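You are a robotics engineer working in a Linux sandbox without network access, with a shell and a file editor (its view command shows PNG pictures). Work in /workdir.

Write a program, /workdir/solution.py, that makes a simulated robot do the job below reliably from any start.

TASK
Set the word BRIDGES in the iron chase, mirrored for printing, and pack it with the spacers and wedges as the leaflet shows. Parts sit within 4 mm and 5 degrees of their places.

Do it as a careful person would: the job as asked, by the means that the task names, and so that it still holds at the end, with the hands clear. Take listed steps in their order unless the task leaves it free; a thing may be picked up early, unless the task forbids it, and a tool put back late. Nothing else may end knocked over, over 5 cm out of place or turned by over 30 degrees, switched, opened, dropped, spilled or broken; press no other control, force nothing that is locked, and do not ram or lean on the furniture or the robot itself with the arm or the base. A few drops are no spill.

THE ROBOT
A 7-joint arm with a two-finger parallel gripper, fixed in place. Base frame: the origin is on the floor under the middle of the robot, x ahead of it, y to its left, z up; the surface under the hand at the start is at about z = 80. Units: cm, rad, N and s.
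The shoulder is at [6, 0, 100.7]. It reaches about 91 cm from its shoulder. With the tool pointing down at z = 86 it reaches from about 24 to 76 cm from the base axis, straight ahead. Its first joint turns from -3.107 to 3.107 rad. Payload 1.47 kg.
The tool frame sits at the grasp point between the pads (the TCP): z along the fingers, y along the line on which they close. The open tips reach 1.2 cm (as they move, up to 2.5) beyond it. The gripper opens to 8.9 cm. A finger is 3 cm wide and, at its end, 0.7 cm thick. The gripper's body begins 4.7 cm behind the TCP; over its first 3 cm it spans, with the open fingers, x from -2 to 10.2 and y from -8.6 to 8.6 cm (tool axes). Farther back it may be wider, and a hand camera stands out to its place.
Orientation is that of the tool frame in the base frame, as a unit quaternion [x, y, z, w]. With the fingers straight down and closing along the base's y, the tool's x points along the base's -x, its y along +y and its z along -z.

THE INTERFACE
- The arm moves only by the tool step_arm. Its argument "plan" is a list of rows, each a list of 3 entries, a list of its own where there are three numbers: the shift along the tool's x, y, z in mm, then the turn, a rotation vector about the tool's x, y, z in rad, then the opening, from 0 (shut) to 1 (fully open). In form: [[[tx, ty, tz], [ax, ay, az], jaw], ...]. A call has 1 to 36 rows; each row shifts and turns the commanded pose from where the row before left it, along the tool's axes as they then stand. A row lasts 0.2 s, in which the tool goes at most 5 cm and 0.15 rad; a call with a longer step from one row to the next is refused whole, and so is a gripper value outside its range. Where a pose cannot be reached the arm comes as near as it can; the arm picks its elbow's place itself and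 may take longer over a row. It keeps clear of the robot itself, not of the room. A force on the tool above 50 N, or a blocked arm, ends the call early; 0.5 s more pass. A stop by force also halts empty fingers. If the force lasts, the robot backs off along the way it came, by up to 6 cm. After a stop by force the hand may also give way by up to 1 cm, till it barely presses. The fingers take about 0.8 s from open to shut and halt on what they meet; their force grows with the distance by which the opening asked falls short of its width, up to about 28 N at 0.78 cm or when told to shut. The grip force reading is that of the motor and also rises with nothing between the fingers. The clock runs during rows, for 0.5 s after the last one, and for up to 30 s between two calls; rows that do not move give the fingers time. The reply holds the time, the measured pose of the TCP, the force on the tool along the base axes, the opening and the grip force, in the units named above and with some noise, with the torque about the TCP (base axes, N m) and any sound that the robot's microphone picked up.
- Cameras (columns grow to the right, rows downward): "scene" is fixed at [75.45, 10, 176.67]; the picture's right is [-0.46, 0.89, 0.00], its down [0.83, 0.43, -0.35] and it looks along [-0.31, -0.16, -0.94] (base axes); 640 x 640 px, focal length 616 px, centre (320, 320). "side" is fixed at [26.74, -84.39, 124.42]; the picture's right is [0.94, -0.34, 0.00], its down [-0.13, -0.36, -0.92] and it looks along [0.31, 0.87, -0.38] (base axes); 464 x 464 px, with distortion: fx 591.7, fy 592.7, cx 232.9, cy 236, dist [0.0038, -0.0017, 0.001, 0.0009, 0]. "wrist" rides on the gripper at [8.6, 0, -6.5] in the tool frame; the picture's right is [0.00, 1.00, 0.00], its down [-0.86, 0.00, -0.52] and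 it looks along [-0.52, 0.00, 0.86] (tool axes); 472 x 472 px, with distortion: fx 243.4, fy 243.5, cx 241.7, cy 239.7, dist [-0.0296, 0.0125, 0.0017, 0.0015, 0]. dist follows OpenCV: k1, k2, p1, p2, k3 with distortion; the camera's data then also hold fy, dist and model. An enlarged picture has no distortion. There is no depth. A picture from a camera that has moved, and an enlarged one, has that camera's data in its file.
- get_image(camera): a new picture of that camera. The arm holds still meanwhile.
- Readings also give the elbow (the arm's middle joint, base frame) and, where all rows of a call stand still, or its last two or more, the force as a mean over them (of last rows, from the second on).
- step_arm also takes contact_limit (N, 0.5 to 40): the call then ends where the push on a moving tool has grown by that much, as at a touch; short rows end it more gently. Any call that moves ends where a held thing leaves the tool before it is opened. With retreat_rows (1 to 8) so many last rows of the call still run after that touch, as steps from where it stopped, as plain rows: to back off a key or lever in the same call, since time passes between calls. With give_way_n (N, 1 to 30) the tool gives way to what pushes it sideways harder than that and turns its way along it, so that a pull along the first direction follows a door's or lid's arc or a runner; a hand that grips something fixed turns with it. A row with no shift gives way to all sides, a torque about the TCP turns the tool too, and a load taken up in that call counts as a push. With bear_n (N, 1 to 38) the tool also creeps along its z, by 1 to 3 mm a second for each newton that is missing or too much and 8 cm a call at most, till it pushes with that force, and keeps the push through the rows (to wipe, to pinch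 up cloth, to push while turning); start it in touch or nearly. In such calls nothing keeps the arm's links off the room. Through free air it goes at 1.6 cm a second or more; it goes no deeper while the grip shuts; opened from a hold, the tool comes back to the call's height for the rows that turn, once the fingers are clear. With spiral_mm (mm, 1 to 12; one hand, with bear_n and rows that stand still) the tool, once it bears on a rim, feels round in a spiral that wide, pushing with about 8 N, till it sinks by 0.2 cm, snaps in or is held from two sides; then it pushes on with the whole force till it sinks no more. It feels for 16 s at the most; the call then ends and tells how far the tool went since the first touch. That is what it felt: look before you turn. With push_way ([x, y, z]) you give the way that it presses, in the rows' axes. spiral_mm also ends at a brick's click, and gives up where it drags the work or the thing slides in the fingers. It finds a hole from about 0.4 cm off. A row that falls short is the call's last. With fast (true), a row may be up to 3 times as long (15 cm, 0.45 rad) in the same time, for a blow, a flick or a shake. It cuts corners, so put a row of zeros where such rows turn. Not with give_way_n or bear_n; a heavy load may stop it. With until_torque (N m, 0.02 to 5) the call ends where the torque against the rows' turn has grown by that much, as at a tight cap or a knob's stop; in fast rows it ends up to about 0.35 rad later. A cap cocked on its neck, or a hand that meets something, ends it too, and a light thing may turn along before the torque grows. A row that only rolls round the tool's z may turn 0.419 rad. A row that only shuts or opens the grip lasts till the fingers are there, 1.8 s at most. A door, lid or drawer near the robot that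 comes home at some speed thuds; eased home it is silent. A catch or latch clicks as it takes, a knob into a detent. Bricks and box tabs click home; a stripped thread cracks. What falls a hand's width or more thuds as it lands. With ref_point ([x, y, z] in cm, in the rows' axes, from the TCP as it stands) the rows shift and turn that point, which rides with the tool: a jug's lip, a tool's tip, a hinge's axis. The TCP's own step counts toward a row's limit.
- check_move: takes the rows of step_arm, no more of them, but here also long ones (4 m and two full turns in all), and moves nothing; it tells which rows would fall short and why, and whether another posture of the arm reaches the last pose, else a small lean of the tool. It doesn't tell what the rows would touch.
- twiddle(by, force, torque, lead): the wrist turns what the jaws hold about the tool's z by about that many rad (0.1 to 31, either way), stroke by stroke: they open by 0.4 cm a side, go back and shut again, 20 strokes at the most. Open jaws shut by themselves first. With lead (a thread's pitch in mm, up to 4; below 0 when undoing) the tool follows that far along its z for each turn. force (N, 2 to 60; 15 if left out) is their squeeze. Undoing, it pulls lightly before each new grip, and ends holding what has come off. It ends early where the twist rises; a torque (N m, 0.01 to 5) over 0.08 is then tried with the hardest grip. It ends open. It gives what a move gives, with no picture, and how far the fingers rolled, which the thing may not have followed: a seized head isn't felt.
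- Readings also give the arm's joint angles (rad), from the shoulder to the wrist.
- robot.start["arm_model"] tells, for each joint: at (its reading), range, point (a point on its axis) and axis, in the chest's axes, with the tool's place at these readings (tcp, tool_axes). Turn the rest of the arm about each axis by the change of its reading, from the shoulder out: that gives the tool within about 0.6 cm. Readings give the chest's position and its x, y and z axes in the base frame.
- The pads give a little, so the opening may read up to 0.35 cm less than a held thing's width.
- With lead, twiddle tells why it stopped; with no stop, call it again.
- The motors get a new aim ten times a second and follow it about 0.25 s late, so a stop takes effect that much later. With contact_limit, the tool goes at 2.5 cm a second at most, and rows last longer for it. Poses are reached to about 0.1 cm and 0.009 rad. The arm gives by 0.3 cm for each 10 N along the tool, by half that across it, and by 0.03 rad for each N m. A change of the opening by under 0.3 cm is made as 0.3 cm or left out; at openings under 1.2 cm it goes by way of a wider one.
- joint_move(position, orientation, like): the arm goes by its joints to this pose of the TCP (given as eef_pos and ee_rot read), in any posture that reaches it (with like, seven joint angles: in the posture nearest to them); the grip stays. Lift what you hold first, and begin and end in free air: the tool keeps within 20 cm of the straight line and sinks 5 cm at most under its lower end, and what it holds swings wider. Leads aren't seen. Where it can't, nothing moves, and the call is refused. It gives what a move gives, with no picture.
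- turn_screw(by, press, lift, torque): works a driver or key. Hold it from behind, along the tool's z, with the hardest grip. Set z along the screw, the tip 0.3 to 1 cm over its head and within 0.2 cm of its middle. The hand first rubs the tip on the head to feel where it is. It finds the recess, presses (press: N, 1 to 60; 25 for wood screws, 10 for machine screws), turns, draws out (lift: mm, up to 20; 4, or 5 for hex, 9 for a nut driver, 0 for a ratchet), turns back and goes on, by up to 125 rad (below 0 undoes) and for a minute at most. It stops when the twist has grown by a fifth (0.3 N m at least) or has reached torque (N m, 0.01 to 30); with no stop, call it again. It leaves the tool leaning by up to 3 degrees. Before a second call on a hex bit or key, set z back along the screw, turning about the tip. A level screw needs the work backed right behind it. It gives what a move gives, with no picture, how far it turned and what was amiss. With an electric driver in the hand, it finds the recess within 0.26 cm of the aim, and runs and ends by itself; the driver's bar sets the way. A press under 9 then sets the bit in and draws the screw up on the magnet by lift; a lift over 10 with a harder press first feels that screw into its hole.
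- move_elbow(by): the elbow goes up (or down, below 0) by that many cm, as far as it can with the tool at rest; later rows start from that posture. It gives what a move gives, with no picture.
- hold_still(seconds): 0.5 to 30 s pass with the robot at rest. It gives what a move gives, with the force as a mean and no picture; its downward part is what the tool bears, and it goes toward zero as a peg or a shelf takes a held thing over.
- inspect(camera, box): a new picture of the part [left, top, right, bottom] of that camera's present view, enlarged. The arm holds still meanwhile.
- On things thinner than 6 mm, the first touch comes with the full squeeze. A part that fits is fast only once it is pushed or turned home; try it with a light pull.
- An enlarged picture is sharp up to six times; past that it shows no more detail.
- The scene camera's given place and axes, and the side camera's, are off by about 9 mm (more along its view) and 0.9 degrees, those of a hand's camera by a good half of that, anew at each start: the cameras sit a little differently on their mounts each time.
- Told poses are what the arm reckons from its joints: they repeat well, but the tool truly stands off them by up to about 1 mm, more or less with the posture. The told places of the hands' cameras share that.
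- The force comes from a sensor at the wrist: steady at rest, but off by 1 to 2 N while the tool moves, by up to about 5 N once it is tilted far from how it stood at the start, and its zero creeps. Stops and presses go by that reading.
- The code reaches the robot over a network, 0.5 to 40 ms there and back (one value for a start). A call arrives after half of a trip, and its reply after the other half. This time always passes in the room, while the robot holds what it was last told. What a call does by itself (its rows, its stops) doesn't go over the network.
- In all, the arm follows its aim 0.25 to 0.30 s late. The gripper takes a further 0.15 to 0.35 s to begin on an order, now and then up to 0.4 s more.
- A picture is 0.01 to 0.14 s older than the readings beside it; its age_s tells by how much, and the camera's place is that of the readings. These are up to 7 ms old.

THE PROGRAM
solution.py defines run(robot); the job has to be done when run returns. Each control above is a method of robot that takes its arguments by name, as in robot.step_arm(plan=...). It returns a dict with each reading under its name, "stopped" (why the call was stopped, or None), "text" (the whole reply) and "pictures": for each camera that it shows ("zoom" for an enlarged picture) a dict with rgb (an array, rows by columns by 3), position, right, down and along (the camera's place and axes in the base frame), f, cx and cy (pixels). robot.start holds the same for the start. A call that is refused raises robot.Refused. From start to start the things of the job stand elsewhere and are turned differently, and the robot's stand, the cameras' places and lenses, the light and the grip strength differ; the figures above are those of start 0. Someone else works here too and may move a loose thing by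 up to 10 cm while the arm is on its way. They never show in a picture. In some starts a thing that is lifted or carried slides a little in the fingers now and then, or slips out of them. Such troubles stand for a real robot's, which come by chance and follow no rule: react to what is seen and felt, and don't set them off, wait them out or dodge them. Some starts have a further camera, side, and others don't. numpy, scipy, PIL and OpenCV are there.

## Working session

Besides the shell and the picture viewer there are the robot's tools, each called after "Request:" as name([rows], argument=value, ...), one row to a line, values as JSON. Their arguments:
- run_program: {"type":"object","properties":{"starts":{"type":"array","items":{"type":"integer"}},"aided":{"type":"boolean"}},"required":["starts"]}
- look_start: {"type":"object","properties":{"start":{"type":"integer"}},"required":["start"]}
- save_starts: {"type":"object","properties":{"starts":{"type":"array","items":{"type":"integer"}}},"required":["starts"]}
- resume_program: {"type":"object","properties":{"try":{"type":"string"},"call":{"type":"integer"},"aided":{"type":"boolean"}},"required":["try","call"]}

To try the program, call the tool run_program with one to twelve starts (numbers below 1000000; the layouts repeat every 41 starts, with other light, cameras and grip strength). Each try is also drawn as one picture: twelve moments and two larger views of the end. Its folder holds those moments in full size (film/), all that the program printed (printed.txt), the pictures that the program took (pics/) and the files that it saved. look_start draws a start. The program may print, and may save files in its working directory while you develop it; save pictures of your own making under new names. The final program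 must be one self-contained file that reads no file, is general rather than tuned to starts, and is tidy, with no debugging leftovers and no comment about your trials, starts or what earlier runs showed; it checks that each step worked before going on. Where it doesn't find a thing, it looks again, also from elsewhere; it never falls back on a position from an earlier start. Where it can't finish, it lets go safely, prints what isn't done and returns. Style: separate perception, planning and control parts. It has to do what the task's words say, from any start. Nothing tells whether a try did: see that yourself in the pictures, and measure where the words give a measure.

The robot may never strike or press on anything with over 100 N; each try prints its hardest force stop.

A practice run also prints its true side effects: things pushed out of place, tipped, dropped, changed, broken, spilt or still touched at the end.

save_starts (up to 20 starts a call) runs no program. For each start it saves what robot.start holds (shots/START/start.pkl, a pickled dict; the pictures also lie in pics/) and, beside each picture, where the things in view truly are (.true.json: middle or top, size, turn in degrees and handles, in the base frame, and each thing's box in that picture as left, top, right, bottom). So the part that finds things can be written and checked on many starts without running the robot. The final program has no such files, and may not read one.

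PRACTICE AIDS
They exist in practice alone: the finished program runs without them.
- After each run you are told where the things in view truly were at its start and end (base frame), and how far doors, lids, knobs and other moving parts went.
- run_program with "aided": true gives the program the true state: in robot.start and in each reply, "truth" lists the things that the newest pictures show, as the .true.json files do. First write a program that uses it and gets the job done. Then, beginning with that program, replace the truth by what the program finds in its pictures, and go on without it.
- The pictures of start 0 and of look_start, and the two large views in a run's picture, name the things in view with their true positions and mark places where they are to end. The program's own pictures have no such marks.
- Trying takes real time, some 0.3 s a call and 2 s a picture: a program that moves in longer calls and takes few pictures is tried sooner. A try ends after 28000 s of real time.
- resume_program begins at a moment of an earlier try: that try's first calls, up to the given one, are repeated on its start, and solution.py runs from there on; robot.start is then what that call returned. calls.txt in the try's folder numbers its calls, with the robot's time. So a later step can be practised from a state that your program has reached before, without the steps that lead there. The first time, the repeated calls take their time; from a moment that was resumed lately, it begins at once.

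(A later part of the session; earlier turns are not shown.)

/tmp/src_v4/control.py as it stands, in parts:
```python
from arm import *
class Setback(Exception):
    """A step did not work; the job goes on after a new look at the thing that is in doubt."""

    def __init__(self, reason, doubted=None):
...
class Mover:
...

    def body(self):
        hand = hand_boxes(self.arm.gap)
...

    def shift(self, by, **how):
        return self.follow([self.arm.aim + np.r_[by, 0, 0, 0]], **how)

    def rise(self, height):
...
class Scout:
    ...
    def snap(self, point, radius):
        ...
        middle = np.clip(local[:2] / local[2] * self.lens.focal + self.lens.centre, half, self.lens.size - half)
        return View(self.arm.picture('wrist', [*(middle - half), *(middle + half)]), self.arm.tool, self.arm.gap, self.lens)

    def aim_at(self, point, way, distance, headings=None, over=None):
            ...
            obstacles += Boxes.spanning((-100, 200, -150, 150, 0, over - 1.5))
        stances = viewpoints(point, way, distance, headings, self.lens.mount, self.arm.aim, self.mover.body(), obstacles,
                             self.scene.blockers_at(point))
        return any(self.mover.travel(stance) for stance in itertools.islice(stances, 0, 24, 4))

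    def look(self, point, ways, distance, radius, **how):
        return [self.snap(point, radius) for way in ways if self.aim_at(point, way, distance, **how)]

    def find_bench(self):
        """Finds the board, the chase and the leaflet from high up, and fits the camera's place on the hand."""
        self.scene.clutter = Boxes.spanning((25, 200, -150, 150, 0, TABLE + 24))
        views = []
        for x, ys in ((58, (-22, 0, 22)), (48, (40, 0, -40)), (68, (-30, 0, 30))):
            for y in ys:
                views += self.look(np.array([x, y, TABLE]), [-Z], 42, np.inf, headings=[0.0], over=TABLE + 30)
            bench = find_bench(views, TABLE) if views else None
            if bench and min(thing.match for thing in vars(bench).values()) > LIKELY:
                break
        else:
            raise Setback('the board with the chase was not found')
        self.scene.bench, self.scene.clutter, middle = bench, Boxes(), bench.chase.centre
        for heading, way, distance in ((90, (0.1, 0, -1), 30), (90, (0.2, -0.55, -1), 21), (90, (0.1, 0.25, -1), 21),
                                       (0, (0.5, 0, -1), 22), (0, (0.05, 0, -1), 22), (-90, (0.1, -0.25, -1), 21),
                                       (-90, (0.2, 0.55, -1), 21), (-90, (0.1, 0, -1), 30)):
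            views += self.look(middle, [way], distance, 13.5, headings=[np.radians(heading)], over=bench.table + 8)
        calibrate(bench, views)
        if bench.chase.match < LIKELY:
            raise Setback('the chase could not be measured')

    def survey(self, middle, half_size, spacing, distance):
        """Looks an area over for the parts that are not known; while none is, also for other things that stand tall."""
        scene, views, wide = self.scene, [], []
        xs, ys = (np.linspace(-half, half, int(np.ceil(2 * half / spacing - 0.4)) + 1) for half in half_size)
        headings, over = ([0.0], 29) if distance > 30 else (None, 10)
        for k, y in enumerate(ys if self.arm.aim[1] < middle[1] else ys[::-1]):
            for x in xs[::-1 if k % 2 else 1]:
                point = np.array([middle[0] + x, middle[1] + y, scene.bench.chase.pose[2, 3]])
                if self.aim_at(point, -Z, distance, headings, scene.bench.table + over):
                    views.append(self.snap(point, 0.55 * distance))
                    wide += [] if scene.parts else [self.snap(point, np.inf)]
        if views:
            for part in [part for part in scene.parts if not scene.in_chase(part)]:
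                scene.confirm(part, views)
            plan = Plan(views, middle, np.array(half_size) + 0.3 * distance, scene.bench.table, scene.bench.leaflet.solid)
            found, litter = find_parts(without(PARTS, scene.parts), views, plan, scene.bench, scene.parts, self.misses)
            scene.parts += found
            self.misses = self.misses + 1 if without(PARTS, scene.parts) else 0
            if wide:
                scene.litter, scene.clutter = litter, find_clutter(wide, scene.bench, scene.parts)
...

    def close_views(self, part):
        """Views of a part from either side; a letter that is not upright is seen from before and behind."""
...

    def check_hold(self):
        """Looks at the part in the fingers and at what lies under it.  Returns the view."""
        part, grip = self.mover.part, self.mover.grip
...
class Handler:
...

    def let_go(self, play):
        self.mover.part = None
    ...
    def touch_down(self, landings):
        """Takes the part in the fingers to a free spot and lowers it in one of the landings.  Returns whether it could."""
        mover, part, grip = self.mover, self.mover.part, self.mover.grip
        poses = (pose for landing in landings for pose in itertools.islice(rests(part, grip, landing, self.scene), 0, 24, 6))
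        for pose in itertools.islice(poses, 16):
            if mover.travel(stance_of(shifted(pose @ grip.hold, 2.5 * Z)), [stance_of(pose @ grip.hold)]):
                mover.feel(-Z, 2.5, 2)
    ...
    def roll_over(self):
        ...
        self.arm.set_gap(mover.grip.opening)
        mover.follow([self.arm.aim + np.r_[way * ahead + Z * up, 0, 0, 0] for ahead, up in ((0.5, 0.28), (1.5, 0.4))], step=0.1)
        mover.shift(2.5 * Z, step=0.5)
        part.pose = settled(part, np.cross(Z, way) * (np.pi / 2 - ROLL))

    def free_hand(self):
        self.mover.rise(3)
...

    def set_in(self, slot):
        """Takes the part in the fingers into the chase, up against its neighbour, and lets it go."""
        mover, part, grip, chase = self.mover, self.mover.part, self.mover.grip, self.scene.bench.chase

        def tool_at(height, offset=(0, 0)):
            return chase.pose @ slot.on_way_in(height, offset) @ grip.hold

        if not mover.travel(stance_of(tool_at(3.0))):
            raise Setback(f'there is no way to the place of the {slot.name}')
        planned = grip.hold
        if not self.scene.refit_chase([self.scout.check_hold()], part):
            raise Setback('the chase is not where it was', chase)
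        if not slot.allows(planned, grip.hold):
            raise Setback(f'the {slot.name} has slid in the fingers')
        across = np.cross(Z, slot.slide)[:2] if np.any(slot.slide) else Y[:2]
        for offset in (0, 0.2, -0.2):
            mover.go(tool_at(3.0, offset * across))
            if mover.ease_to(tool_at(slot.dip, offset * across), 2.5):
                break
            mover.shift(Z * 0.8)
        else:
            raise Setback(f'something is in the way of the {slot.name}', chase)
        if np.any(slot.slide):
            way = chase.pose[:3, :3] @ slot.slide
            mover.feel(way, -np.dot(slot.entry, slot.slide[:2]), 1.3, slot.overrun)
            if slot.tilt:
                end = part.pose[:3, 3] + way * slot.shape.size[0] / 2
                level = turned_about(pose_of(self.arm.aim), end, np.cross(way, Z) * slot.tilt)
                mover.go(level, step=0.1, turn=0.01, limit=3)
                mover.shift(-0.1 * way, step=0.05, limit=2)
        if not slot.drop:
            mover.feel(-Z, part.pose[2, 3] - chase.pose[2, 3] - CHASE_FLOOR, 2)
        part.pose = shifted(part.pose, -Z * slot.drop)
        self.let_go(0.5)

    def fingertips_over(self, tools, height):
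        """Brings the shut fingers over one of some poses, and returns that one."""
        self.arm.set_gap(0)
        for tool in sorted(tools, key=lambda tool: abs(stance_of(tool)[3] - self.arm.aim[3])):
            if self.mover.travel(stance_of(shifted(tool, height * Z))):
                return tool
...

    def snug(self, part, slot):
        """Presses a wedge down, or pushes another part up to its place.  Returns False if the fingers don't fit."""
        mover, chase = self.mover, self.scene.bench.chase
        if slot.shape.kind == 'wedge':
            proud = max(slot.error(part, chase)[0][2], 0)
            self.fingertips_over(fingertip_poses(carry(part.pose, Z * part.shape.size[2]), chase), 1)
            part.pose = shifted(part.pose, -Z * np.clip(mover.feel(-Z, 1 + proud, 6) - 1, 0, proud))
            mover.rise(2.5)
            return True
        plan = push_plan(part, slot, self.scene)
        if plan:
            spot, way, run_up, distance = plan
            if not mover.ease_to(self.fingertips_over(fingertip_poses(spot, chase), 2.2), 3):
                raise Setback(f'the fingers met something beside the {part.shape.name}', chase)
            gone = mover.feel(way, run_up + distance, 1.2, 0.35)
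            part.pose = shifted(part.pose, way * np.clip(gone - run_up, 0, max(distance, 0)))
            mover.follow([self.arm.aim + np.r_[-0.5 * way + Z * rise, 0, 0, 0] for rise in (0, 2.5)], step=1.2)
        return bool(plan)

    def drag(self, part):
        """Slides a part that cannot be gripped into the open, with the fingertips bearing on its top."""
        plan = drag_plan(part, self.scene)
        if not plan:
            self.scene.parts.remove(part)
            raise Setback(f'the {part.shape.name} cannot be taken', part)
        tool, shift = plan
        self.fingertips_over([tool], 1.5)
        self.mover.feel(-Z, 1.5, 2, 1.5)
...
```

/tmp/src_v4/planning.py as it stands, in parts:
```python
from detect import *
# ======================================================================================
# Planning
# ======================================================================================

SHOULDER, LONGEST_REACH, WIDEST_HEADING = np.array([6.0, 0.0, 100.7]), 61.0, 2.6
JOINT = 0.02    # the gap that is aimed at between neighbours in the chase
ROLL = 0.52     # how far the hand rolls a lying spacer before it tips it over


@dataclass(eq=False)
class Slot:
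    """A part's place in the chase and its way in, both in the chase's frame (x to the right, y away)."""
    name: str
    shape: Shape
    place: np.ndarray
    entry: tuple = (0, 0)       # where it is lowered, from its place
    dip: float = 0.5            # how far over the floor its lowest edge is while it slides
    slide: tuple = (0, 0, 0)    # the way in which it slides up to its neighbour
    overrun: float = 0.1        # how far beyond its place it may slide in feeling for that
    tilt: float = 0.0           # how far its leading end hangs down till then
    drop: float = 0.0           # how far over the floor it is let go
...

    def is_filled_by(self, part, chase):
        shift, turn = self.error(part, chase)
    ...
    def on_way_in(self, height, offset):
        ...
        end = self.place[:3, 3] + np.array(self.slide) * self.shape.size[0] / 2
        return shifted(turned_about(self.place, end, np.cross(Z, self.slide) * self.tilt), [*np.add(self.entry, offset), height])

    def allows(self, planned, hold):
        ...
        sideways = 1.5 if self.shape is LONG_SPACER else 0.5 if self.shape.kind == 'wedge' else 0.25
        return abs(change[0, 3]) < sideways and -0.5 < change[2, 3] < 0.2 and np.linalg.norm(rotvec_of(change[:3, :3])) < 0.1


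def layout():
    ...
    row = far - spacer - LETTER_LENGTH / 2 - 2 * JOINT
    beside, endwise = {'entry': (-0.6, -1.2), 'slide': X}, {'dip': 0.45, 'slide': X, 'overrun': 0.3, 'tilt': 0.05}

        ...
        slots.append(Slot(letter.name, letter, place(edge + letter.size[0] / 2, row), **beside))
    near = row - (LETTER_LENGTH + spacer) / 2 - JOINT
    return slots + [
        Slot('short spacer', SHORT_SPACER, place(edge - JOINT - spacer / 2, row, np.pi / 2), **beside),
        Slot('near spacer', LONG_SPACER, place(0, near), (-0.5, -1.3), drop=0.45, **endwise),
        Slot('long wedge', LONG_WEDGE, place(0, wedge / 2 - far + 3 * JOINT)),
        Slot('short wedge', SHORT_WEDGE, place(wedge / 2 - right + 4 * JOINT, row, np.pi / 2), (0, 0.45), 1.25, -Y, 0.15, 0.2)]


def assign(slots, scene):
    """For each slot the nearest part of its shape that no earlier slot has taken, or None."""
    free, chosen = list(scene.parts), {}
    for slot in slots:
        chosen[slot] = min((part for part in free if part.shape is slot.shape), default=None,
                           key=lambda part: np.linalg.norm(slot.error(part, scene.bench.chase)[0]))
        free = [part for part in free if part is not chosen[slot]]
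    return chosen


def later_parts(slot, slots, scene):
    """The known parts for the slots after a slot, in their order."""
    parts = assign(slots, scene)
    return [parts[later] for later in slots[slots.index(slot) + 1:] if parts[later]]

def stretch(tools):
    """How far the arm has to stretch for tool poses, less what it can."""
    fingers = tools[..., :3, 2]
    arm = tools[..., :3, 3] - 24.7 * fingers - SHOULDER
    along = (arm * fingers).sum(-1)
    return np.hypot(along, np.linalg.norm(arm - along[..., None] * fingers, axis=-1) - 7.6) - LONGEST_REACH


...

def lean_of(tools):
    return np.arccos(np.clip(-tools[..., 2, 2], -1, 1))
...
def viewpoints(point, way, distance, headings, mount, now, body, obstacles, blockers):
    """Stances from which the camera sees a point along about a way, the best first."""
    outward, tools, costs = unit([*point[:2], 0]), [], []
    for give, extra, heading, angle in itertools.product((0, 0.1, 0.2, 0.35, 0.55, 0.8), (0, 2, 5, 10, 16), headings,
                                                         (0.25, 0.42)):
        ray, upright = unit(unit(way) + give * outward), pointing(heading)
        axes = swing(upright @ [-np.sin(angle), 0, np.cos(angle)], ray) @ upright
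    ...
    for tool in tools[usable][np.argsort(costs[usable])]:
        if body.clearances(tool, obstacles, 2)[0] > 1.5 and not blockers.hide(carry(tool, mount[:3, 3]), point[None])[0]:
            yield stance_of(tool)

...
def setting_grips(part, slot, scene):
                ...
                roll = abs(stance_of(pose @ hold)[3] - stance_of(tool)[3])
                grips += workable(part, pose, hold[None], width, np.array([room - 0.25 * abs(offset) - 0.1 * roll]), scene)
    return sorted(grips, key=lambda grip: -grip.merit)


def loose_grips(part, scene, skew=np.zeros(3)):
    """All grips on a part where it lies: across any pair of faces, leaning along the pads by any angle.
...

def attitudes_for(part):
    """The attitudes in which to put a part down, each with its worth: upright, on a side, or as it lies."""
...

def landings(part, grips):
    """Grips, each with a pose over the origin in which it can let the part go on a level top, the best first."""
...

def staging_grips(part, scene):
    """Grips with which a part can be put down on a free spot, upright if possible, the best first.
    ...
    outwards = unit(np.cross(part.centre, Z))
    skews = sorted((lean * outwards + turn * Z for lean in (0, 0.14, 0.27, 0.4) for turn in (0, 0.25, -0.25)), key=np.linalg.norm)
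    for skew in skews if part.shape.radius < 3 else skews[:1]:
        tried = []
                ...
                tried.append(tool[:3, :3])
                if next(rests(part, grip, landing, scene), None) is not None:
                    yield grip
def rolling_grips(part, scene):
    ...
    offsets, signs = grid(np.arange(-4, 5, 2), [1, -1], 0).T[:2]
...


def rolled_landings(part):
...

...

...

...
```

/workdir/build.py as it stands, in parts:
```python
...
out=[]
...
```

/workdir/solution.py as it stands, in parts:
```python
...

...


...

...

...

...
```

```bash
cd /workdir; cat > /tmp/e.py <<'E'
import sys; sys.path.insert(0,'dev')
from ed import *
def doc(mod,head,text):
    ind=' '*(len(head)-len(head.lstrip())+4)
    rep(mod,head+'\n',head+'\n'+ind+'"""'+text+'"""\n')
P='planning'
rep(P,'''# Planning
# ======================================================================================

SHOULDER, LONGEST_REACH, WIDEST_HEADING = np.array([6.0, 0.0, 100.7]), 61.0, 2.6
JOINT = 0.02    # the gap that is aimed at between neighbours in the chase
ROLL = 0.52     # how far the hand rolls a lying spacer before it tips it over
''','''# Planning: the places in the chase
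# ======================================================================================

JOINT = 0.02    # the gap that is aimed at between neighbours in the chase
''')
doc(P,'    def is_filled_by(self, part, chase):','Whether a part is seen to sit well within the 4 mm and 5 degrees that are allowed.')
rep(P,'''        return shifted(turned_about(self.place, end, np.cross(Z, self.slide) * self.tilt), [*np.add(self.entry, offset), height])
''','''        tilted = turned_about(self.place, end, np.cross(Z, self.slide) * self.tilt)
        return shifted(tilted, [*np.add(self.entry, offset), height])
''')
rep(P,'''        return abs(change[0, 3]) < sideways and -0.5 < change[2, 3] < 0.2 and np.linalg.norm(rotvec_of(change[:3, :3])) < 0.1
''','''        turn = np.linalg.norm(rotvec_of(change[:3, :3]))
        return abs(change[0, 3]) < sideways and -0.5 < change[2, 3] < 0.2 and turn < 0.1
''')
cut('src/planning.py','''    beside, endwise = {''','def assign(','''    near = row - (LETTER_LENGTH + spacer) / 2 - JOINT
    beside = {'entry': (-0.6, -1.2), 'slide': X}
    endwise = {'dip': 0.45, 'slide': X, 'overrun': 0.3, 'tilt': 0.05}

    def place(x, y, yaw=0.0):
        return make_pose((x, y, CHASE_FLOOR), spin(Z * yaw))

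    slots = [Slot('far spacer', LONG_SPACER, place(0, far - spacer / 2 - JOINT), entry=(-0.5, -1.8), **endwise)]
    edge = right
    for letter in LETTERS:
        edge -= JOINT + letter.size[0]
        slots.append(Slot(letter.name, letter, place(edge + letter.size[0] / 2, row), **beside))
    return slots + [
        Slot('short spacer', SHORT_SPACER, place(edge - JOINT - spacer / 2, row, np.pi / 2), **beside),
        Slot('near spacer', LONG_SPACER, place(0, near), entry=(-0.5, -1.3), drop=0.45, **endwise),
        Slot('long wedge', LONG_WEDGE, place(0, wedge / 2 - far + 3 * JOINT)),
        Slot('short wedge', SHORT_WEDGE, place(wedge / 2 - right + 4 * JOINT, row, np.pi / 2),
             entry=(0, 0.45), dip=1.25, slide=-Y, overrun=0.15, tilt=0.2)]


''')
rep(P,'''def stretch(tools):
    """How far the arm has to stretch for tool poses, less what it can."""
    fingers = tools[..., :3, 2]
    arm = tools[..., :3, 3] - 24.7 * fingers - SHOULDER
    along = (arm * fingers).sum(-1)
    return np.hypot(along, np.linalg.norm(arm - along[..., None] * fingers, axis=-1) - 7.6) - LONGEST_REACH
''','''# ======================================================================================
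# Planning: reach, routes and viewpoints
# ======================================================================================

SHOULDER = np.array([6.0, 0.0, 100.7])
WRIST_BACK, WRIST_ASIDE = 24.7, 7.6     # where the wrist bends: behind the TCP, and off the tool's axis
LONGEST_REACH = 61.0                    # from the shoulder to the wrist
WIDEST_HEADING = 2.6                    # from the way out from the robot


def stretch(tools):
    """How far the arm has to stretch for tool poses, less what it can."""
    fingers = tools[..., :3, 2]
    arm = tools[..., :3, 3] - WRIST_BACK * fingers - SHOULDER
    along = (arm * fingers).sum(-1)
    return np.hypot(along, np.linalg.norm(arm - along[..., None] * fingers, axis=-1) - WRIST_ASIDE) - LONGEST_REACH
''')
doc(P,'def lean_of(tools):','How far the fingers are from pointing straight down.')
rep(P,'''    for give, extra, heading, angle in itertools.product((0, 0.1, 0.2, 0.35, 0.55, 0.8), (0, 2, 5, 10, 16), headings,
                                                         (0.25, 0.42)):
''','''    gives, extras, angles = (0, 0.1, 0.2, 0.35, 0.55, 0.8), (0, 2, 5, 10, 16), (0.25, 0.42)
    for give, extra, heading, angle in itertools.product(gives, extras, headings, angles):
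''')
rep(P,'''    """Stances from which the camera sees a point along about a way, the best first."""
''','''    """Stances from which the camera sees a point along about a way, the best first.

    For the sake of reach and room, the line of sight may give outwards and the camera may stand farther off.
    """
''')
rep(P,'''        if body.clearances(tool, obstacles, 2)[0] > 1.5 and not blockers.hide(carry(tool, mount[:3, 3]), point[None])[0]:
''','''        eye = carry(tool, mount[:3, 3])
        if body.clearances(tool, obstacles, 2)[0] > 1.5 and not blockers.hide(eye, point[None])[0]:
''')
rep(P,'''@dataclass
class Grip:
    frame: np.ndarray       # the pose in which the part is taken to be, from where it lies
    hold: np.ndarray        # the tool's pose in that frame
    width: float
    opening: float
    merit: float = 0.0
''','''# ======================================================================================
# Planning: grips, and spots to put a part down
# ======================================================================================

ROLL = 0.52     # how far the hand rolls a lying spacer before it tips it over


@dataclass
class Grip:
    """A way to pinch a part."""
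    frame: np.ndarray       # the pose in which the part is taken to be, from where it lies
    hold: np.ndarray        # the tool's pose in that frame
    width: float            # of the part between the pads
    opening: float          # of the fingers on their way to it
    merit: float = 0.0


def best_first(grips):
    return sorted(grips, key=lambda grip: -grip.merit)
''')
rep(P,'''                grips += workable(part, pose, hold[None], width, np.array([room - 0.25 * abs(offset) - 0.1 * roll]), scene)
    return sorted(grips, key=lambda grip: -grip.merit)
''','''                merit = room - 0.25 * abs(offset) - 0.1 * roll
                grips += workable(part, pose, hold[None], width, np.array([merit]), scene)
    return best_first(grips)
''')
cut('src/planning.py','def loose_grips(','def attitudes_for','''def pinches(part, axis, sink):
    """Holds across one axis of a part's handle, and their merits, which grow with the area that the pads cover."""
    span = np.reshape(part.shape.handle, (3, 2))
    middle, sizes, closing = span.mean(1), np.ptp(span, axis=1), np.eye(3)[axis]
    face = grid(*[0 if i == axis else np.arange(0.05, size, 0.1) - size / 2 for i, size in enumerate(sizes)])
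    offsets = np.arange(-3, 4) * max(0.4, (sizes.max() / 2 - 3) / 3)
    leans = spin(closing * np.radians(np.arange(0, 360, 7.5))[:, None]) @ (Y if axis == 2 else -Z)
    holds, merits = [], []
    for fingers, offset in itertools.product(leans[leans @ part.pose[2, :3] < -0.45], offsets):
        side = np.cross(closing, fingers)
        covered = (face @ fingers)[np.abs(face @ side - offset) < FINGER_HALF_WIDTH]
        for depth in covered.min() + np.arange(0.25, 2.3, 0.25) if len(covered) else ():
            area = 0.01 * (covered < depth).sum()
            if area > 0.25:
                tip = middle + offset * side + (depth + sink) * fingers
                holds += [hold_at(tip, sign * closing, fingers, sizes[axis]) for sign in (1, -1)]
                scant = area < 0.5 or depth - covered.min() < 0.4
                merits += [1.5 * np.log(min(area, 2.5)) - 0.25 * abs(offset) - 30 * scant] * 2
    return np.reshape(holds, (-1, 4, 4)), np.array(merits)


def loose_grips(part, scene, skew=np.zeros(3)):
    """All grips on a part where it lies: across any pair of faces, leaning along the pads by any angle.

    With a skew (a rotation vector) the pads are not parallel to the faces.
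    """
    pose, grips = turned_about(part.pose, part.centre, skew), []
    widths = np.ptp(np.reshape(part.shape.handle, (3, 2)), axis=1)
    for axis, width in enumerate(widths[:3 if part.shape.kind == 'spacer' else 2]):
        if width <= WIDEST_GAP - 2 and abs(part.pose[2, axis]) <= 0.75:
            holds, merits = pinches(part, axis, width / 2 * abs(pose[2, axis] - part.pose[2, axis]))
            clear = finger_boxes(width + 0.1).clearances(holds, part.shape.boxes, 0.1) > 0
            grips += workable(part, pose, holds[clear], width, merits[clear], scene, np.linalg.norm(skew))
    return best_first(grips)


''')
cut('src/planning.py','def landings(','def staging_grips','''def landing_poses(part, closing):
    """Poses over the origin in which a part may be let go, some slanting about the pads' axis, and their worths."""
    shape, poses, worths = part.shape, [], []
    steepest = 0.18 if min(shape.size[:2]) < 0.6 * shape.size[2] else 0.31
    for (attitude, worth), slant in itertools.product(attitudes_for(part), (0, 0.09, -0.09, 0.17, -0.17, 0.3, -0.3)):
        if abs(slant) < steepest and (shape.radius < 3 or not slant or abs(closing[0]) > 0.9):
            poses.append(grounded(shape, attitude @ spin(slant * closing)))
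            worths.append(worth - 6 * abs(slant))
    return np.array(poses), np.array(worths)


def landings(part, grips):
    """Grips, each with a pose over the origin in which it can let the part go on a level top, the best first."""
    found, cache = [], {}
    for grip in grips:
        key = (*np.round(grip.hold[:3, 1], 2), grip.opening)
        if key not in cache:
            hand = finger_boxes(grip.width) + finger_boxes(grip.opening), palm_boxes(grip.opening) + wrist_boxes()
            cache[key] = *landing_poses(part, grip.hold[:3, 1]), [boxes.corners().reshape(-1, 3) for boxes in hand]
        poses, worths, corners = cache[key]
        tools = poses @ grip.hold
        fingers, body = ((points @ tools[:, 2, :3].T).min(0) + tools[:, 2, 3] for points in corners)
        totals = grip.merit + worths + 5 * np.minimum(fingers, 0.4) + np.minimum(body, 1.2) - lean_of(tools)
        usable = (fingers > 0.12) & (body > 0.4) & (lean_of(tools) < 1.15)
        found += [(totals[i], grip, poses[i]) for i in np.flatnonzero(usable)]
    return [(grip, pose) for _, grip, pose in sorted(found, key=lambda row: -row[0])]


def borne_poses(shape, landing, board):
    """Poses like the landing that are wholly on the board or on the table just before it, and which are on the board."""
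    spots = np.concatenate([grid(np.arange(-30, 31, 2.5), np.arange(-7, 8, 2), BOARD.size[2]),
                            grid(np.arange(-28, 29, 4), -14.5, 0)])
    turns = spin(Z * np.arange(12)[:, None] * np.pi / 6)
    poses = (board.pose @ make_pose(spots[:, None], turns) @ landing).reshape(-1, 4, 4)
    corners = shape.boxes.placed(inverse(board.pose) @ poses).corners().reshape(len(poses), -1, 3)
    on_board = corners[..., 2].min(1) > BOARD.size[2] / 2
    within = (np.abs(corners[..., :2]) < np.array(BOARD.size[:2]) / 2 - 0.3).all(axis=(1, 2))
    borne = np.where(on_board, within, corners[..., 1].min(1) > -17.5)
    return poses[borne], on_board[borne]


def free_spots(part, grip, landing, scene):
    """Poses like the landing with room round them for the part and the hand, and in easy reach; the best first."""
    poses, on_board = borne_poses(part.shape, landing, scene.bench.board)
    tools, upright = poses @ grip.hold, make_pose(poses[:, :3, 3] + 3.5 * Z, pointing(0))
    keep = (strain(tools) < -1) & (strain(upright) < -3)
    poses, tools, on_board = poses[keep], tools[keep], on_board[keep]
    corners = part.shape.boxes.placed(landing).corners().reshape(-1, 3)
    footprint = Boxes.spanning(np.c_[corners.min(0), corners.max(0)])
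    neighbours = boxes_of(scene.others(part) + [scene.bench.chase]) + scene.clutter + scene.bench.leaflet.boxes.grown(4)
    room = footprint.clearances(poses @ inverse(landing) @ make_pose(0.01 * Z), neighbours, 4.0)
    wrists = tools[:, :3, 3] - WRIST_BACK * tools[:, :3, 2]
    costs = (0.03 * np.linalg.norm(poses[:, :2, 3] - part.centre[:2], axis=1) - room + 1.5 * ~on_board
             + 0.1 * np.abs(np.hypot(*wrists[:, :2].T) - 52) + 0.2 * np.abs(np.arctan2(tools[:, 1, 0], tools[:, 0, 0])))
    hand, obstacles = hand_boxes(grip.opening), scene.obstacles(part)
    fingers = np.arange(len(hand)) < len(finger_boxes(0))
    for i in [i for i in np.argsort(costs) if room[i] > 1.6][:300]:
        littered = not on_board[i] and (part.shape.boxes.placed(poses[i]).distances(scene.litter) < 2).sum() > 20
        if not littered and (hand.placed(tools[i]).gaps(obstacles, 1) > np.where(fingers, 0.1, 0.35)).all():
            yield poses[i]


''')
rep(P,'''    skews = sorted((lean * outwards + turn * Z for lean in (0, 0.14, 0.27, 0.4) for turn in (0, 0.25, -0.25)), key=np.linalg.norm)
''','''    skews = [lean * outwards + turn * Z for lean in (0, 0.14, 0.27, 0.4) for turn in (0, 0.25, -0.25)]
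    skews.sort(key=np.linalg.norm)
''')
rep(P,'next(rests(part','next(free_spots(part')
rep(P,'''    holds = [hold_at(offset * X + width / 2 * Z + 0.15 * up, sign * Z, -up, width) for offset, sign in zip(offsets, signs)]
    return sorted(workable(part, part.pose, np.array(holds), width, -0.25 * np.abs(offsets), scene), key=lambda grip: -grip.merit)
''','''    holds = [hold_at(offset * X + width / 2 * Z + 0.15 * up, sign * Z, -up, width)
             for offset, sign in zip(offsets, signs)]
    return best_first(workable(part, part.pose, np.array(holds), width, -0.25 * np.abs(offsets), scene))
''')
# move squared / pinched / settled up to the grips, and start the last section
s=open('src/planning.py').read()
i=s.index('def squared('); j=s.index('def fingertip_poses'); block=s[i:j]; s=s[:i]+s[j:]
k=s.index('def hindrances(')
s=s[:k]+block+'''# ======================================================================================
# Planning: making room, and pushing with the fingertips
# ======================================================================================


'''+s[k:]
open('src/planning.py','w').write(s)
rep(P,'"""Those of the loose parts that keep the hand from a part, or the part from being slid free; the likeliest first."""','"""Those of the loose parts that keep the hand from a part, or the part from being slid free; nearest first."""')
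rep(P,'''"""A pose of the shut fingers on a part's top, and the shift that slides the part furthest into the open; or None."""''','''"""A pose of the shut fingers on a part's top, and the shift that slides it furthest into the open; or None."""''')
# ---- arm
A='arm'
rep(A,'''TABLE = 80.0    # the height of the table top, roughly
''','''TABLE = 80.0    # the height of the table top, roughly
MOST_ROWS = 36  # in one call
''')
doc(A,'    def read(self, reply):','Takes in the readings of a reply.')
doc(A,'    def rows(self, stances):','The rows that lead from the commanded stance through further ones.')
doc(A,'    def can_follow(self, way):','Whether the arm can reach all along a way.')
doc(A,'    def set_gap(self, gap):','Drives the fingers towards a gap, and returns the gap that they reach.')
doc(A,'    def picture(self, camera, box):',"An enlarged picture of a box in a camera's view.")
rep(A,'''"""Goes through the stances of a way, up to a contact limit or bearing down.  Returns whether it got to the end."""''',
'''"""Goes through the stances of a way, up to a contact limit or bearing down.  Returns whether it arrived."""''')
rep(A,'''"""Goes by the joints to a stance, with the elbow straight over the way to the hand.  Returns whether it could."""''',
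'''"""Goes by the joints to a stance, with the elbow over the way to the hand.  Returns whether it could."""''')
rep(A,'''        for first in range(0, len(stances), 36):
            batch = stances[first:first + 36]
''','''        for first in range(0, len(stances), MOST_ROWS):
            batch = stances[first:first + MOST_ROWS]
''')
# ---- control
C='control'
doc(C,'    def body(self):','The hand and the part in it, in the tool frame.')
rep(C,'''        return View(self.arm.picture('wrist', [*(middle - half), *(middle + half)]), self.arm.tool, self.arm.gap, self.lens)
''','''        picture = self.arm.picture('wrist', [*(middle - half), *(middle + half)])
        return View(picture, self.arm.tool, self.arm.gap, self.lens)
''')
rep(C,'''self.mover.body(), obstacles,
                             self.scene.blockers_at(point))''','''self.mover.body(),
                             obstacles, self.scene.blockers_at(point))''')
doc(C,'    def look(self, point, ways, distance, radius, **how):','Views of a point along those of the ways that the arm can manage.')
cut('src/control.py','    def find_bench(self):','    def close_views','''    def find_bench(self):
        """Finds and measures the board, the chase and the leaflet; failing that, tries again from other places."""
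        for shift in (0 * X, -5 * X + 9 * Y, 4 * X - 9 * Y):
            self.scene.bench, self.lens.mount = None, self.lens.told
            views = self.overview(shift)
            if self.scene.bench and self.measure_chase(views):
                return
        raise Setback('the board with the chase was not found')

    def overview(self, shift):
        """Looks over the table from high up, strip by strip, until the bench is found.  Returns the views."""
        scene, views = self.scene, []
        scene.clutter = Boxes.spanning((25, 200, -150, 150, 0, TABLE + 24)) if scene.bench is None else scene.clutter
        for x, ys in ((58, (-22, 0, 22)), (48, (40, 0, -40)), (68, (-30, 0, 30))):
            for y in ys:
                views += self.look(shift + [x, y, TABLE], [-Z], 42, np.inf, headings=[0.0], over=TABLE + 30)
            bench = find_bench(views, TABLE) if views else None
            if bench and min(thing.match for thing in vars(bench).values()) > LIKELY:
                scene.bench, scene.clutter = bench, Boxes()
                break
        return views

    def measure_chase(self, views):
        """Looks at the chase from all sides, and calibrates the camera on it.  Returns whether that worked."""
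        bench, middle = self.scene.bench, self.scene.bench.chase.centre
        for heading, way, distance in ((90, (0.1, 0, -1), 30), (90, (0.2, -0.55, -1), 21), (90, (0.1, 0.25, -1), 21),
                                       (0, (0.5, 0, -1), 22), (0, (0.05, 0, -1), 22), (-90, (0.1, -0.25, -1), 21),
                                       (-90, (0.2, 0.55, -1), 21), (-90, (0.1, 0, -1), 30)):
            views += self.look(middle, [way], distance, 13.5, headings=[np.radians(heading)], over=bench.table + 8)
        calibrate(bench, views)
        return bench.chase.match >= LIKELY

    def sweep(self, middle, half_size, spacing, distance):
        """Views from over an area, back and forth; and whole pictures from there too, as long as no part is known."""
        bench, views, wide = self.scene.bench, [], []
        xs, ys = (np.linspace(-half, half, int(np.ceil(2 * half / spacing - 0.4)) + 1) for half in half_size)
        headings, over = ([0.0], 29) if distance > 30 else (None, 10)
        for k, y in enumerate(ys if self.arm.aim[1] < middle[1] else ys[::-1]):
            for x in xs[::-1 if k % 2 else 1]:
                point = np.array([middle[0] + x, middle[1] + y, bench.chase.pose[2, 3]])
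                if self.aim_at(point, -Z, distance, headings, bench.table + over):
                    views.append(self.snap(point, 0.55 * distance))
                    wide += [] if self.scene.parts else [self.snap(point, np.inf)]
        return views, wide

    def survey(self, middle, half_size, spacing, distance):
        """Looks an area over for the parts that are not known; while none is, also for other things that stand tall."""
        scene, bench = self.scene, self.scene.bench
        views, wide = self.sweep(middle, half_size, spacing, distance)
        if not views:
            return
        for part in [part for part in scene.parts if not scene.in_chase(part)]:
            scene.confirm(part, views)
        plan = Plan(views, middle, np.array(half_size) + 0.3 * distance, bench.table, bench.leaflet.solid)
        found, litter = find_parts(without(PARTS, scene.parts), views, plan, bench, scene.parts, self.misses)
        scene.parts += found
        self.misses = self.misses + 1 if without(PARTS, scene.parts) else 0
        if wide:
            scene.litter, scene.clutter = litter, find_clutter(wide, bench, scene.parts)

    def survey_all(self):
        """Surveys the board and the table round it, from other places each time."""
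        shift = self.chance.uniform(-4, 4, 3) if self.scene.parts else 0
        self.survey(self.scene.bench.chase.centre + shift, (14, 40), 15, 38)

    def search_round(self, point):
        """Surveys the surroundings of a point from nearer by."""
        self.survey(point + self.chance.uniform(-1.5, 1.5, 3), (8, 8), 9, 27)

''')
rep(C,'''        scene.clutter = Boxes.spanning((25, 200, -150, 150, 0, TABLE + 24)) if scene.bench is None else scene.clutter
''','''        self.mover.get_ready()
        scene.clutter = Boxes.spanning((25, 200, -150, 150, 0, TABLE + 24))
''')
rep(C,'''"""Takes the part in the fingers to a free spot and lowers it in one of the landings.  Returns whether it could."""''','''"""Lowers the part in the fingers onto a free spot, in one of the landings.  Returns whether it could."""''')
rep(C,'''        poses = (pose for landing in landings for pose in itertools.islice(rests(part, grip, landing, self.scene), 0, 24, 6))
''','''        poses = (pose for landing in landings
                 for pose in itertools.islice(free_spots(part, grip, landing, self.scene), 0, 24, 6))
''')
rep(C,'''        mover.follow([self.arm.aim + np.r_[way * ahead + Z * up, 0, 0, 0] for ahead, up in ((0.5, 0.28), (1.5, 0.4))], step=0.1)
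''','''        mover.shift(0.5 * way + 0.28 * Z, 1.5 * way + 0.4 * Z, step=0.1)
''')
rep(C,'''    def shift(self, by, **how):
        return self.follow([self.arm.aim + np.r_[by, 0, 0, 0]], **how)
''','''    def shift(self, *shifts, **how):
        """Goes through places that are each given from where the hand is now."""
        return self.follow([self.arm.aim + np.r_[shift, 0, 0, 0] for shift in shifts], **how)
''')
rep(C,'''            mover.follow([self.arm.aim + np.r_[-0.5 * way + Z * rise, 0, 0, 0] for rise in (0, 2.5)], step=1.2)
''','''            mover.shift(-0.5 * way, -0.5 * way + 2.5 * Z, step=1.2)
''')
doc(C,'    def let_go(self, play):','Opens the fingers by a play and takes them up off the part.')
doc(C,'    def free_hand(self):','Goes up, and puts down what is in the fingers.')
rep('job','''        self.mover.get_ready()
        self.scout.find_bench()
''','''        """Finds the things, then works on the first open slot until none is left or one has had all its tries."""
        self.scout.find_bench()
''')
doc('job','def run(robot):','Does the job, and prints what is not done.')
E
python3 /tmp/e.py; sed -i 's/next(rests(/next(free_spots(/' dev/reg.py dev/t10.py; python3 build.py; awk 'length>120 {print FILENAME": "FNR": "$0}' solution.py; grep -n "def pick" -A60 src/control.py | head -5
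```

```text
2337 lines
undefined: set()
solution.py: 1576:     """Poses like the landing that are wholly on the board or on the table just before it, and which are on the board."""
256:    def pick(self, part, grips, views):
257-        """Lifts a part with the first of the grips that the arm can reach.  Returns False if there is none."""
258-        mover, arm, name = self.mover, self.arm, part.shape.name
259-        for grip in itertools.islice(grips, 6):
260-            tool = part.pose @ grip.frame @ grip.hold
```

```bash
cd /workdir; cat > /tmp/e.py <<'E'
import sys; sys.path.insert(0,'dev')
from ed import *
rep('planning','"""Poses like the landing that are wholly on the board or on the table just before it, and which are on the board."""','"""Poses like the landing, wholly on the board or on the table just before it; and which are on the board."""')
cut('src/control.py','    def pick(self','    def let_go','''    def pick(self, part, grips, views):
        """Lifts a part with the first of the grips that the arm can reach.  Returns False if there is none."""
        for grip in itertools.islice(grips, 6):
            tool = part.pose @ grip.frame @ grip.hold
            back = way_out(tool) * (3 + np.ptp(part.boxes.corners()[..., 2]) / 4)
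            if self.mover.travel(stance_of(shifted(tool, back)), [stance_of(tool)]):
                self.arm.set_gap(grip.opening)
                self.scout.check_place(part, views)
                wanted = part.pose @ grip.frame @ grip.hold
                if np.linalg.norm((wanted - tool)[:3, 3]) < 0.5:
                    tool = squared(wanted, tool)
                self.mover.go(shifted(tool, back))
                self.lift(part, grip, tool)
                return True
        return False

    def lift(self, part, grip, tool):
        """Takes the open fingers down to a pose round a part, shuts them, checks their gap and goes up."""
        mover, arm, name = self.mover, self.arm, part.shape.name
        if not mover.ease_to(tool, 4):
            raise Setback(f'the fingers met something beside the {name}', part)
        if not -0.45 < arm.set_gap(0) - grip.width < max(0.3, grip.opening - grip.width - 0.9):
            arm.set_gap(grip.opening)
            raise Setback(f'the fingers did not close on the {name} as they should', part)
        mover.part, mover.grip = part, replace(grip, hold=inverse(pinched(part, arm.tool, grip)) @ arm.tool)
        mover.shift(3 * Z, step=1.0)

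''')
rep('control','''    def check_hold(self):
''','''    def check_place(self, part, views):
        """Takes a last look at a part from just over it, and fits it anew in that and earlier views."""
        view, blockers = self.snap(part.centre, 4 + part.shape.radius), self.scene.blockers(part)
        part.adopt(track(part, [*views, view], blockers, self.scene.bench))
        if judge(Thing(part.shape, part.pose), [view], blockers, 0.1).match < DOUBTFUL:
            self.scene.parts.remove(part)
            raise Setback(f'the {part.shape.name} is no longer there', part)

    def check_hold(self):
''')
cut('src/control.py','    def set_in(self','    def fingertips_over','''    def set_in(self, slot):
        """Takes the part in the fingers into the chase, up against its neighbour, and lets it go."""
        mover, part, chase, planned = self.mover, self.mover.part, self.scene.bench.chase, self.mover.grip.hold
        if not mover.travel(stance_of(self.tool_at_entry(slot, 3.0))):
            raise Setback(f'there is no way to the place of the {slot.name}')
        if not self.scene.refit_chase([self.scout.check_hold()], part):
            raise Setback('the chase is not where it was', chase)
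        if not slot.allows(planned, mover.grip.hold):
            raise Setback(f'the {slot.name} has slid in the fingers')
        self.enter(slot)
        if np.any(slot.slide):
            self.slide_home(slot)
        if not slot.drop:
            mover.feel(-Z, part.pose[2, 3] - chase.pose[2, 3] - CHASE_FLOOR, 2)
        part.pose = shifted(part.pose, -Z * slot.drop)
        self.let_go(0.5)

    def tool_at_entry(self, slot, height, offset=(0, 0)):
        """The tool pose that has the part in the fingers at a height over its slot's entry."""
        return self.scene.bench.chase.pose @ slot.on_way_in(height, offset) @ self.mover.grip.hold

    def enter(self, slot):
        """Lowers the part in the fingers at its slot's entry; after a touch, a little to either side of that."""
        across = np.cross(Z, slot.slide)[:2] if np.any(slot.slide) else Y[:2]
        for offset in (0, 0.2, -0.2):
            self.mover.go(self.tool_at_entry(slot, 3.0, offset * across))
            if self.mover.ease_to(self.tool_at_entry(slot, slot.dip, offset * across), 2.5):
                return
            self.mover.shift(Z * 0.8)
        raise Setback(f'something is in the way of the {slot.name}', self.scene.bench.chase)

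    def slide_home(self, slot):
        """Slides the part in the fingers from the entry till it touches its neighbour, and levels it there."""
        mover, way = self.mover, self.scene.bench.chase.pose[:3, :3] @ slot.slide
        mover.feel(way, -np.dot(slot.entry, slot.slide[:2]), 1.3, slot.overrun)
        if slot.tilt:
            end = mover.part.pose[:3, 3] + way * slot.shape.size[0] / 2
            level = turned_about(pose_of(self.arm.aim), end, np.cross(way, Z) * slot.tilt)
            mover.go(level, step=0.1, turn=0.01, limit=3)
            mover.shift(-0.1 * way, step=0.05, limit=2)

''')
cut('src/control.py','    def snug(self','    def drag(self','''    def snug(self, part, slot):
        """Presses a wedge down, or pushes another part up to its place.  Returns False if the fingers don't fit."""
        if slot.shape.kind == 'wedge':
            self.press(part, max(slot.error(part, self.scene.bench.chase)[0][2], 0))
            return True
        plan = push_plan(part, slot, self.scene)
        if plan:
            self.push(part, *plan)
        return bool(plan)

    def press(self, part, proud):
        """Presses on the knob of a wedge that stands proud of its place."""
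        self.fingertips_over(fingertip_poses(carry(part.pose, Z * part.shape.size[2]), self.scene.bench.chase), 1)
        gone = self.mover.feel(-Z, 1 + proud, 6)
        part.pose = shifted(part.pose, -Z * np.clip(gone - 1, 0, proud))
        self.mover.rise(2.5)

    def push(self, part, spot, way, run_up, distance):
        """Lowers the fingertips at a spot and pushes a part along a way till it is stopped."""
        mover, chase = self.mover, self.scene.bench.chase
        if not mover.ease_to(self.fingertips_over(fingertip_poses(spot, chase), 2.2), 3):
            raise Setback(f'the fingers met something beside the {part.shape.name}', chase)
        gone = mover.feel(way, run_up + distance, 1.2, 0.35)
        part.pose = shifted(part.pose, way * np.clip(gone - run_up, 0, max(distance, 0)))
        mover.shift(-0.5 * way, -0.5 * way + 2.5 * Z, step=1.2)

''')
rep('job','''        except Setback as setback:
            print(f'While withdrawing, {setback}.')
''','''        except Exception as trouble:
            print(f'While withdrawing: {trouble}.')
''')
rep('control','class Setback(Exception):','\n\nclass Setback(Exception):')
rep('job','''    def examine(self, part):
''','''    def examine(self, part):
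        """Close views of a part, which may turn out to belong to another of the open slots."""
''')
rep('job','''"""Takes the next step towards filling a slot."""''','''"""Takes the next step towards filling a slot: seeks its part, nudges it, clears the way or sets it in."""''')
E
python3 /tmp/e.py; python3 build.py; awk 'length>120 {print FILENAME": "FNR": "$0}' solution.py; python3 dev/reg.py /tmp/reg_b.txt; cmp /tmp/reg_a.txt /tmp/reg_b.txt && echo same
```

```text
2357 lines
undefined: set()
same
```

```bash
cd /workdir; cp -r src /tmp/src_v5; grep -n -B3 -A4 "^# [A-Z].*" solution.py | grep -E "^[0-9]+:# " ; md5sum solution.py
```

```text
25:# Geometry
195:# Models: the hand
243:# Models: the parts and the bench
336:# The mirrored glyphs as strokes with rounded corners, and the widths of their blocks.
492:# Perception: pictures, and fitting a shape to them
715:# Perception: finding the parts
1092:# Perception: the bench and the scene
1264:# Planning: the places in the chase
1357:# Planning: reach, routes and viewpoints
1430:# Planning: grips, and spots to put a part down
1668:# Planning: making room, and pushing with the fingertips
1734:# Control
2248:# The job
f805b8a92c06146e10d5aaa67b239f55  solution.py
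```

Request:
run_program(starts=[49,50,51,55])

```text
start 49: the program ran to its end; ended at 1002 s after 741 calls; force stops 0; side effects: none; picture: runs/020_start49/film.png
truly, at the start (base frame, cm): long spacer middle [70.6, -32.8, 82.3], turned -90.0 degrees; letter b block middle [55.8, 13.1, 82.7], turned -27.0 degrees; letter r block middle [78.4, 18.0, 81.2], turned -91.0 degrees; letter i block middle [62.9, 8.8, 82.7], turned -112.0 degrees; letter d block middle [59.6, 28.1, 81.2], turned 90.0 degrees; letter g block middle [60.9, 20.9, 82.7], turned 63.0 degrees; letter e block middle [69.5, 13.2, 82.7], turned -118.0 degrees; letter s block middle [58.3, -46.0, 81.2], turned -102.0 degrees; short spacer middle [57.6, -35.8, 82.3], turned -24.0 degrees; long spacer middle [65.9, -32.8, 82.3], turned -90.0 degrees; short wedge middle [57.5, -1.6, 83.4], turned -90.0 degrees; long wedge middle [57.5, -14.1, 83.4], turned -90.0 degrees; typesetting board middle [64.1, -9.1, 80.7], turned -90.0 degrees; iron chase middle [67.3, -9.1, 82.1], turned -90.0 degrees; printing forme leaflet middle [84.4, -10.5, 93.3], turned -90.0 degrees
truly, at the end (base frame, cm): long spacer middle [65.4, -9.1, 82.7], turned -89.0 degrees; letter b block middle [68.1, -17.8, 83.1], turned -90.0 degrees; letter r block middle [68.1, -15.1, 83.1], turned -90.0 degrees; letter i block middle [68.1, -13.1, 83.1], turned -90.0 degrees; letter d block middle [68.1, -11.1, 83.1], turned -90.0 degrees; letter g block middle [68.1, -8.2, 83.1], turned -90.0 degrees; letter e block middle [68.1, -5.7, 83.1], turned -90.0 degrees; letter s block middle [68.1, -3.3, 83.1], turned -90.0 degrees; short spacer middle [68.1, -1.4, 82.7], turned 0.0 degrees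; long spacer middle [70.8, -9.1, 82.7], turned 90.0 degrees; short wedge middle [68.1, 0.2, 83.8], turned 0.0 degrees; long wedge middle [64.0, -9.1, 83.8], turned -90.0 degrees; typesetting board middle [64.1, -9.1, 80.7], turned -90.0 degrees; iron chase middle [67.3, -9.1, 82.1], turned -90.0 degrees
truly, parts that move: label printer print key slides from 0 (shut) to 3 (open) mm: -0 at the start, -0 to -0 on the way, -0 at the end
Looking again: the far spacer has slid in the fingers.
Looking again: the long spacer is no longer there.
BRIDGES is set and packed.

start 50: the program ran to its end; ended at 844 s after 610 calls; force stops 0; side effects: none; picture: runs/020_start50/film.png
truly, at the start (base frame, cm): long spacer middle [65.6, -22.8, 82.3], turned -90.0 degrees; letter b block middle [50.3, 25.9, 82.7], turned 93.0 degrees; letter r block middle [74.4, 26.2, 81.2], turned -67.0 degrees; letter i block middle [63.9, 17.0, 82.7], turned 81.0 degrees; letter d block middle [47.4, 32.4, 81.9], turned 50.0 degrees; letter g block middle [50.9, 21.8, 82.7], turned 106.0 degrees; letter e block middle [56.3, 27.3, 82.7], turned -68.0 degrees; letter s block middle [55.2, -25.6, 82.7], turned 82.0 degrees; short spacer middle [47.7, -33.4, 80.6], turned -95.0 degrees; long spacer middle [60.9, -22.8, 82.3], turned -90.0 degrees; short wedge middle [52.5, 8.4, 83.4], turned -90.0 degrees; long wedge middle [52.5, -4.1, 83.4], turned -90.0 degrees; loan card middle [63.0, 40.0, 80.1], turned -180.0 degrees
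truly, at the end (base frame, cm): long spacer middle [65.8, 1.0, 82.7], turned -90.0 degrees; letter b block middle [63.1, -7.8, 83.1], turned -90.0 degrees; letter r block middle [63.1, -5.1, 83.1], turned -90.0 degrees; letter i block middle [63.1, -3.1, 83.1], turned 90.0 degrees; letter d block middle [63.1, -1.1, 83.1], turned -90.0 degrees; letter g block middle [63.1, 1.8, 83.1], turned -90.0 degrees; letter e block middle [63.1, 4.3, 83.1], turned -90.0 degrees; letter s block middle [63.1, 6.6, 83.1], turned 90.0 degrees; short spacer middle [63.1, 8.5, 82.7], turned 0.0 degrees; long spacer middle [60.4, 0.9, 82.7], turned -89.0 degrees; short wedge middle [63.0, 10.0, 83.8], turned -180.0 degrees; long wedge middle [59.0, 0.9, 83.8], turned -90.0 degrees; typesetting board middle [59.1, 0.9, 80.7], turned -90.0 degrees; iron chase middle [62.3, 0.9, 82.1], turned -90.0 degrees; printing forme leaflet middle [79.4, -0.5, 93.3], turned -90.0 degrees
truly, parts that move: label printer print key slides from 0 (shut) to 3 (open) mm: -0 at the start, -0 to -0 on the way, -0 at the end
BRIDGES is set and packed.

start 51: the program ran to its end; ended at 980 s after 746 calls; force stops 0; side effects: none; picture: runs/020_start51/film.png
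truly, at the start (base frame, cm): long spacer middle [55.6, -22.8, 82.3], turned -90.0 degrees; letter b block middle [39.8, 25.8, 82.7], turned 66.0 degrees; letter r block middle [62.3, 24.0, 81.2], turned -15.0 degrees; letter i block middle [54.6, 19.4, 82.7], turned -141.0 degrees; letter d block middle [37.9, 37.6, 81.2], turned 167.0 degrees; letter g block middle [44.6, 17.9, 82.7], turned -87.0 degrees; letter e block middle [50.9, 34.3, 82.7], turned 12.0 degrees; letter s block middle [37.9, -36.4, 81.2], turned 83.0 degrees; short spacer middle [45.3, -15.6, 82.3], turned -116.0 degrees; long spacer middle [50.9, -22.8, 82.3], turned -90.0 degrees; short wedge middle [39.9, -13.4, 83.4], turned -77.0 degrees; long wedge middle [42.5, -4.1, 83.4], turned -90.0 degrees; typesetting board middle [49.1, 0.9, 80.7], turned -90.0 degrees; iron chase middle [52.3, 0.9, 82.1], turned -90.0 degrees; printing forme leaflet middle [69.4, -0.5, 93.3], turned -90.0 degrees
truly, at the end (base frame, cm): long spacer middle [55.8, 1.0, 82.7], turned -90.0 degrees; letter b block middle [53.1, -7.8, 83.1], turned -90.0 degrees; letter r block middle [53.1, -5.1, 83.1], turned -90.0 degrees; letter i block middle [53.1, -3.1, 83.1], turned -90.0 degrees; letter d block middle [53.1, -1.1, 83.1], turned -90.0 degrees; letter g block middle [53.1, 1.8, 83.1], turned -90.0 degrees; letter e block middle [53.1, 4.3, 83.1], turned -90.0 degrees; letter s block middle [53.1, 6.6, 83.1], turned 90.0 degrees; short spacer middle [53.1, 8.5, 82.7], turned -180.0 degrees; long spacer middle [50.4, 0.9, 82.7], turned -89.0 degrees; short wedge middle [53.0, 10.1, 83.8], turned 0.0 degrees; long wedge middle [48.9, 0.9, 83.8], turned -90.0 degrees; iron chase middle [52.3, 0.9,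 82.1], turned -90.0 degrees; typesetting board middle [49.1, 0.9, 80.7], turned -90.0 degrees; printing forme leaflet middle [69.4, -0.5, 93.3], turned -90.0 degrees
truly, parts that move: label printer print key slides from 0 (shut) to 3 (open) mm: -0 at the start, -0 to -0 on the way, -0 at the end; booklet stapler lever turns from 0 (shut) to 48 (open) degrees: -0 at the start, -0 to -0 on the way, -0 at the end
Looking again: the letter D slipped out.
Looking again: the letter S slipped out.
BRIDGES is set and packed.

start 55: the program ran to its end; ended at 848 s after 645 calls; force stops 0; side effects: none; picture: runs/020_start55/film.png
truly, at the start (base frame, cm): long spacer middle [60.6, -27.8, 82.3], turned -90.0 degrees; letter b block middle [49.6, 19.4, 82.7], turned -86.0 degrees; letter r block middle [68.1, 23.3, 81.2], turned 30.0 degrees; letter i block middle [55.7, 16.0, 82.7], turned -65.0 degrees; letter d block middle [50.3, 32.4, 81.8], turned -135.0 degrees; letter g block middle [45.7, 14.0, 82.7], turned -85.0 degrees; letter e block middle [62.6, 29.5, 82.7], turned -54.0 degrees; letter s block middle [45.5, -33.2, 82.7], turned 152.0 degrees; short spacer middle [47.1, -24.1, 82.3], turned -22.0 degrees; long spacer middle [55.2, -39.8, 82.1], turned -94.0 degrees; short wedge middle [47.5, 3.4, 83.4], turned -90.0 degrees; long wedge middle [47.5, -9.1, 83.4], turned -90.0 degrees; loan card middle [58.0, 35.0, 80.1], turned -180.0 degrees; typesetting board middle [54.1, -4.1, 80.7], turned -90.0 degrees; iron chase middle [57.3, -4.1, 82.1], turned -90.0 degrees; rubber stamp middle [72.0, 36.0, 83.9], turned 90.0 degrees
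truly, at the end (base frame, cm): long spacer middle [60.8, -4.1, 82.7], turned -90.0 degrees; letter b block middle [58.1, -12.8, 83.1], turned -90.0 degrees; letter r block middle [58.1, -10.1, 83.1], turned -90.0 degrees; letter i block middle [58.1, -8.1, 83.1], turned -90.0 degrees; letter d block middle [58.1, -6.1, 83.1], turned -90.0 degrees; letter g block middle [58.1, -3.2, 83.1], turned -90.0 degrees; letter e block middle [58.1, -0.7, 83.1], turned -90.0 degrees; letter s block middle [58.1, 1.6, 83.1], turned 90.0 degrees; short spacer middle [58.1, 3.5, 82.7], turned 0.0 degrees; long spacer middle [55.4, -4.0, 82.7], turned -89.0 degrees; short wedge middle [58.0, 5.1, 83.8], turned 0.0 degrees; long wedge middle [54.0, -4.1, 83.8], turned -90.0 degrees; typesetting board middle [54.1, -4.1, 80.7], turned -90.0 degrees; iron chase middle [57.3, -4.1, 82.1], turned -90.0 degrees; printing forme leaflet middle [74.4, -5.5, 93.3], turned -90.0 degrees
truly, parts that move: embossing press lever turns from 0 (shut) to 48 (open) degrees: -0 at the start, -0 to -0 on the way, -0 at the end; label printer print key slides from 0 (shut) to 3 (open) mm: -0 at the start, -0 to -0 on the way, -0 at the end; booklet stapler lever turns from 0 (shut) to 48 (open) degrees: -0 at the start, -0 to -0 on the way, -0 at the end
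Looking again: the letter S is no longer there.
BRIDGES is set and packed.
```

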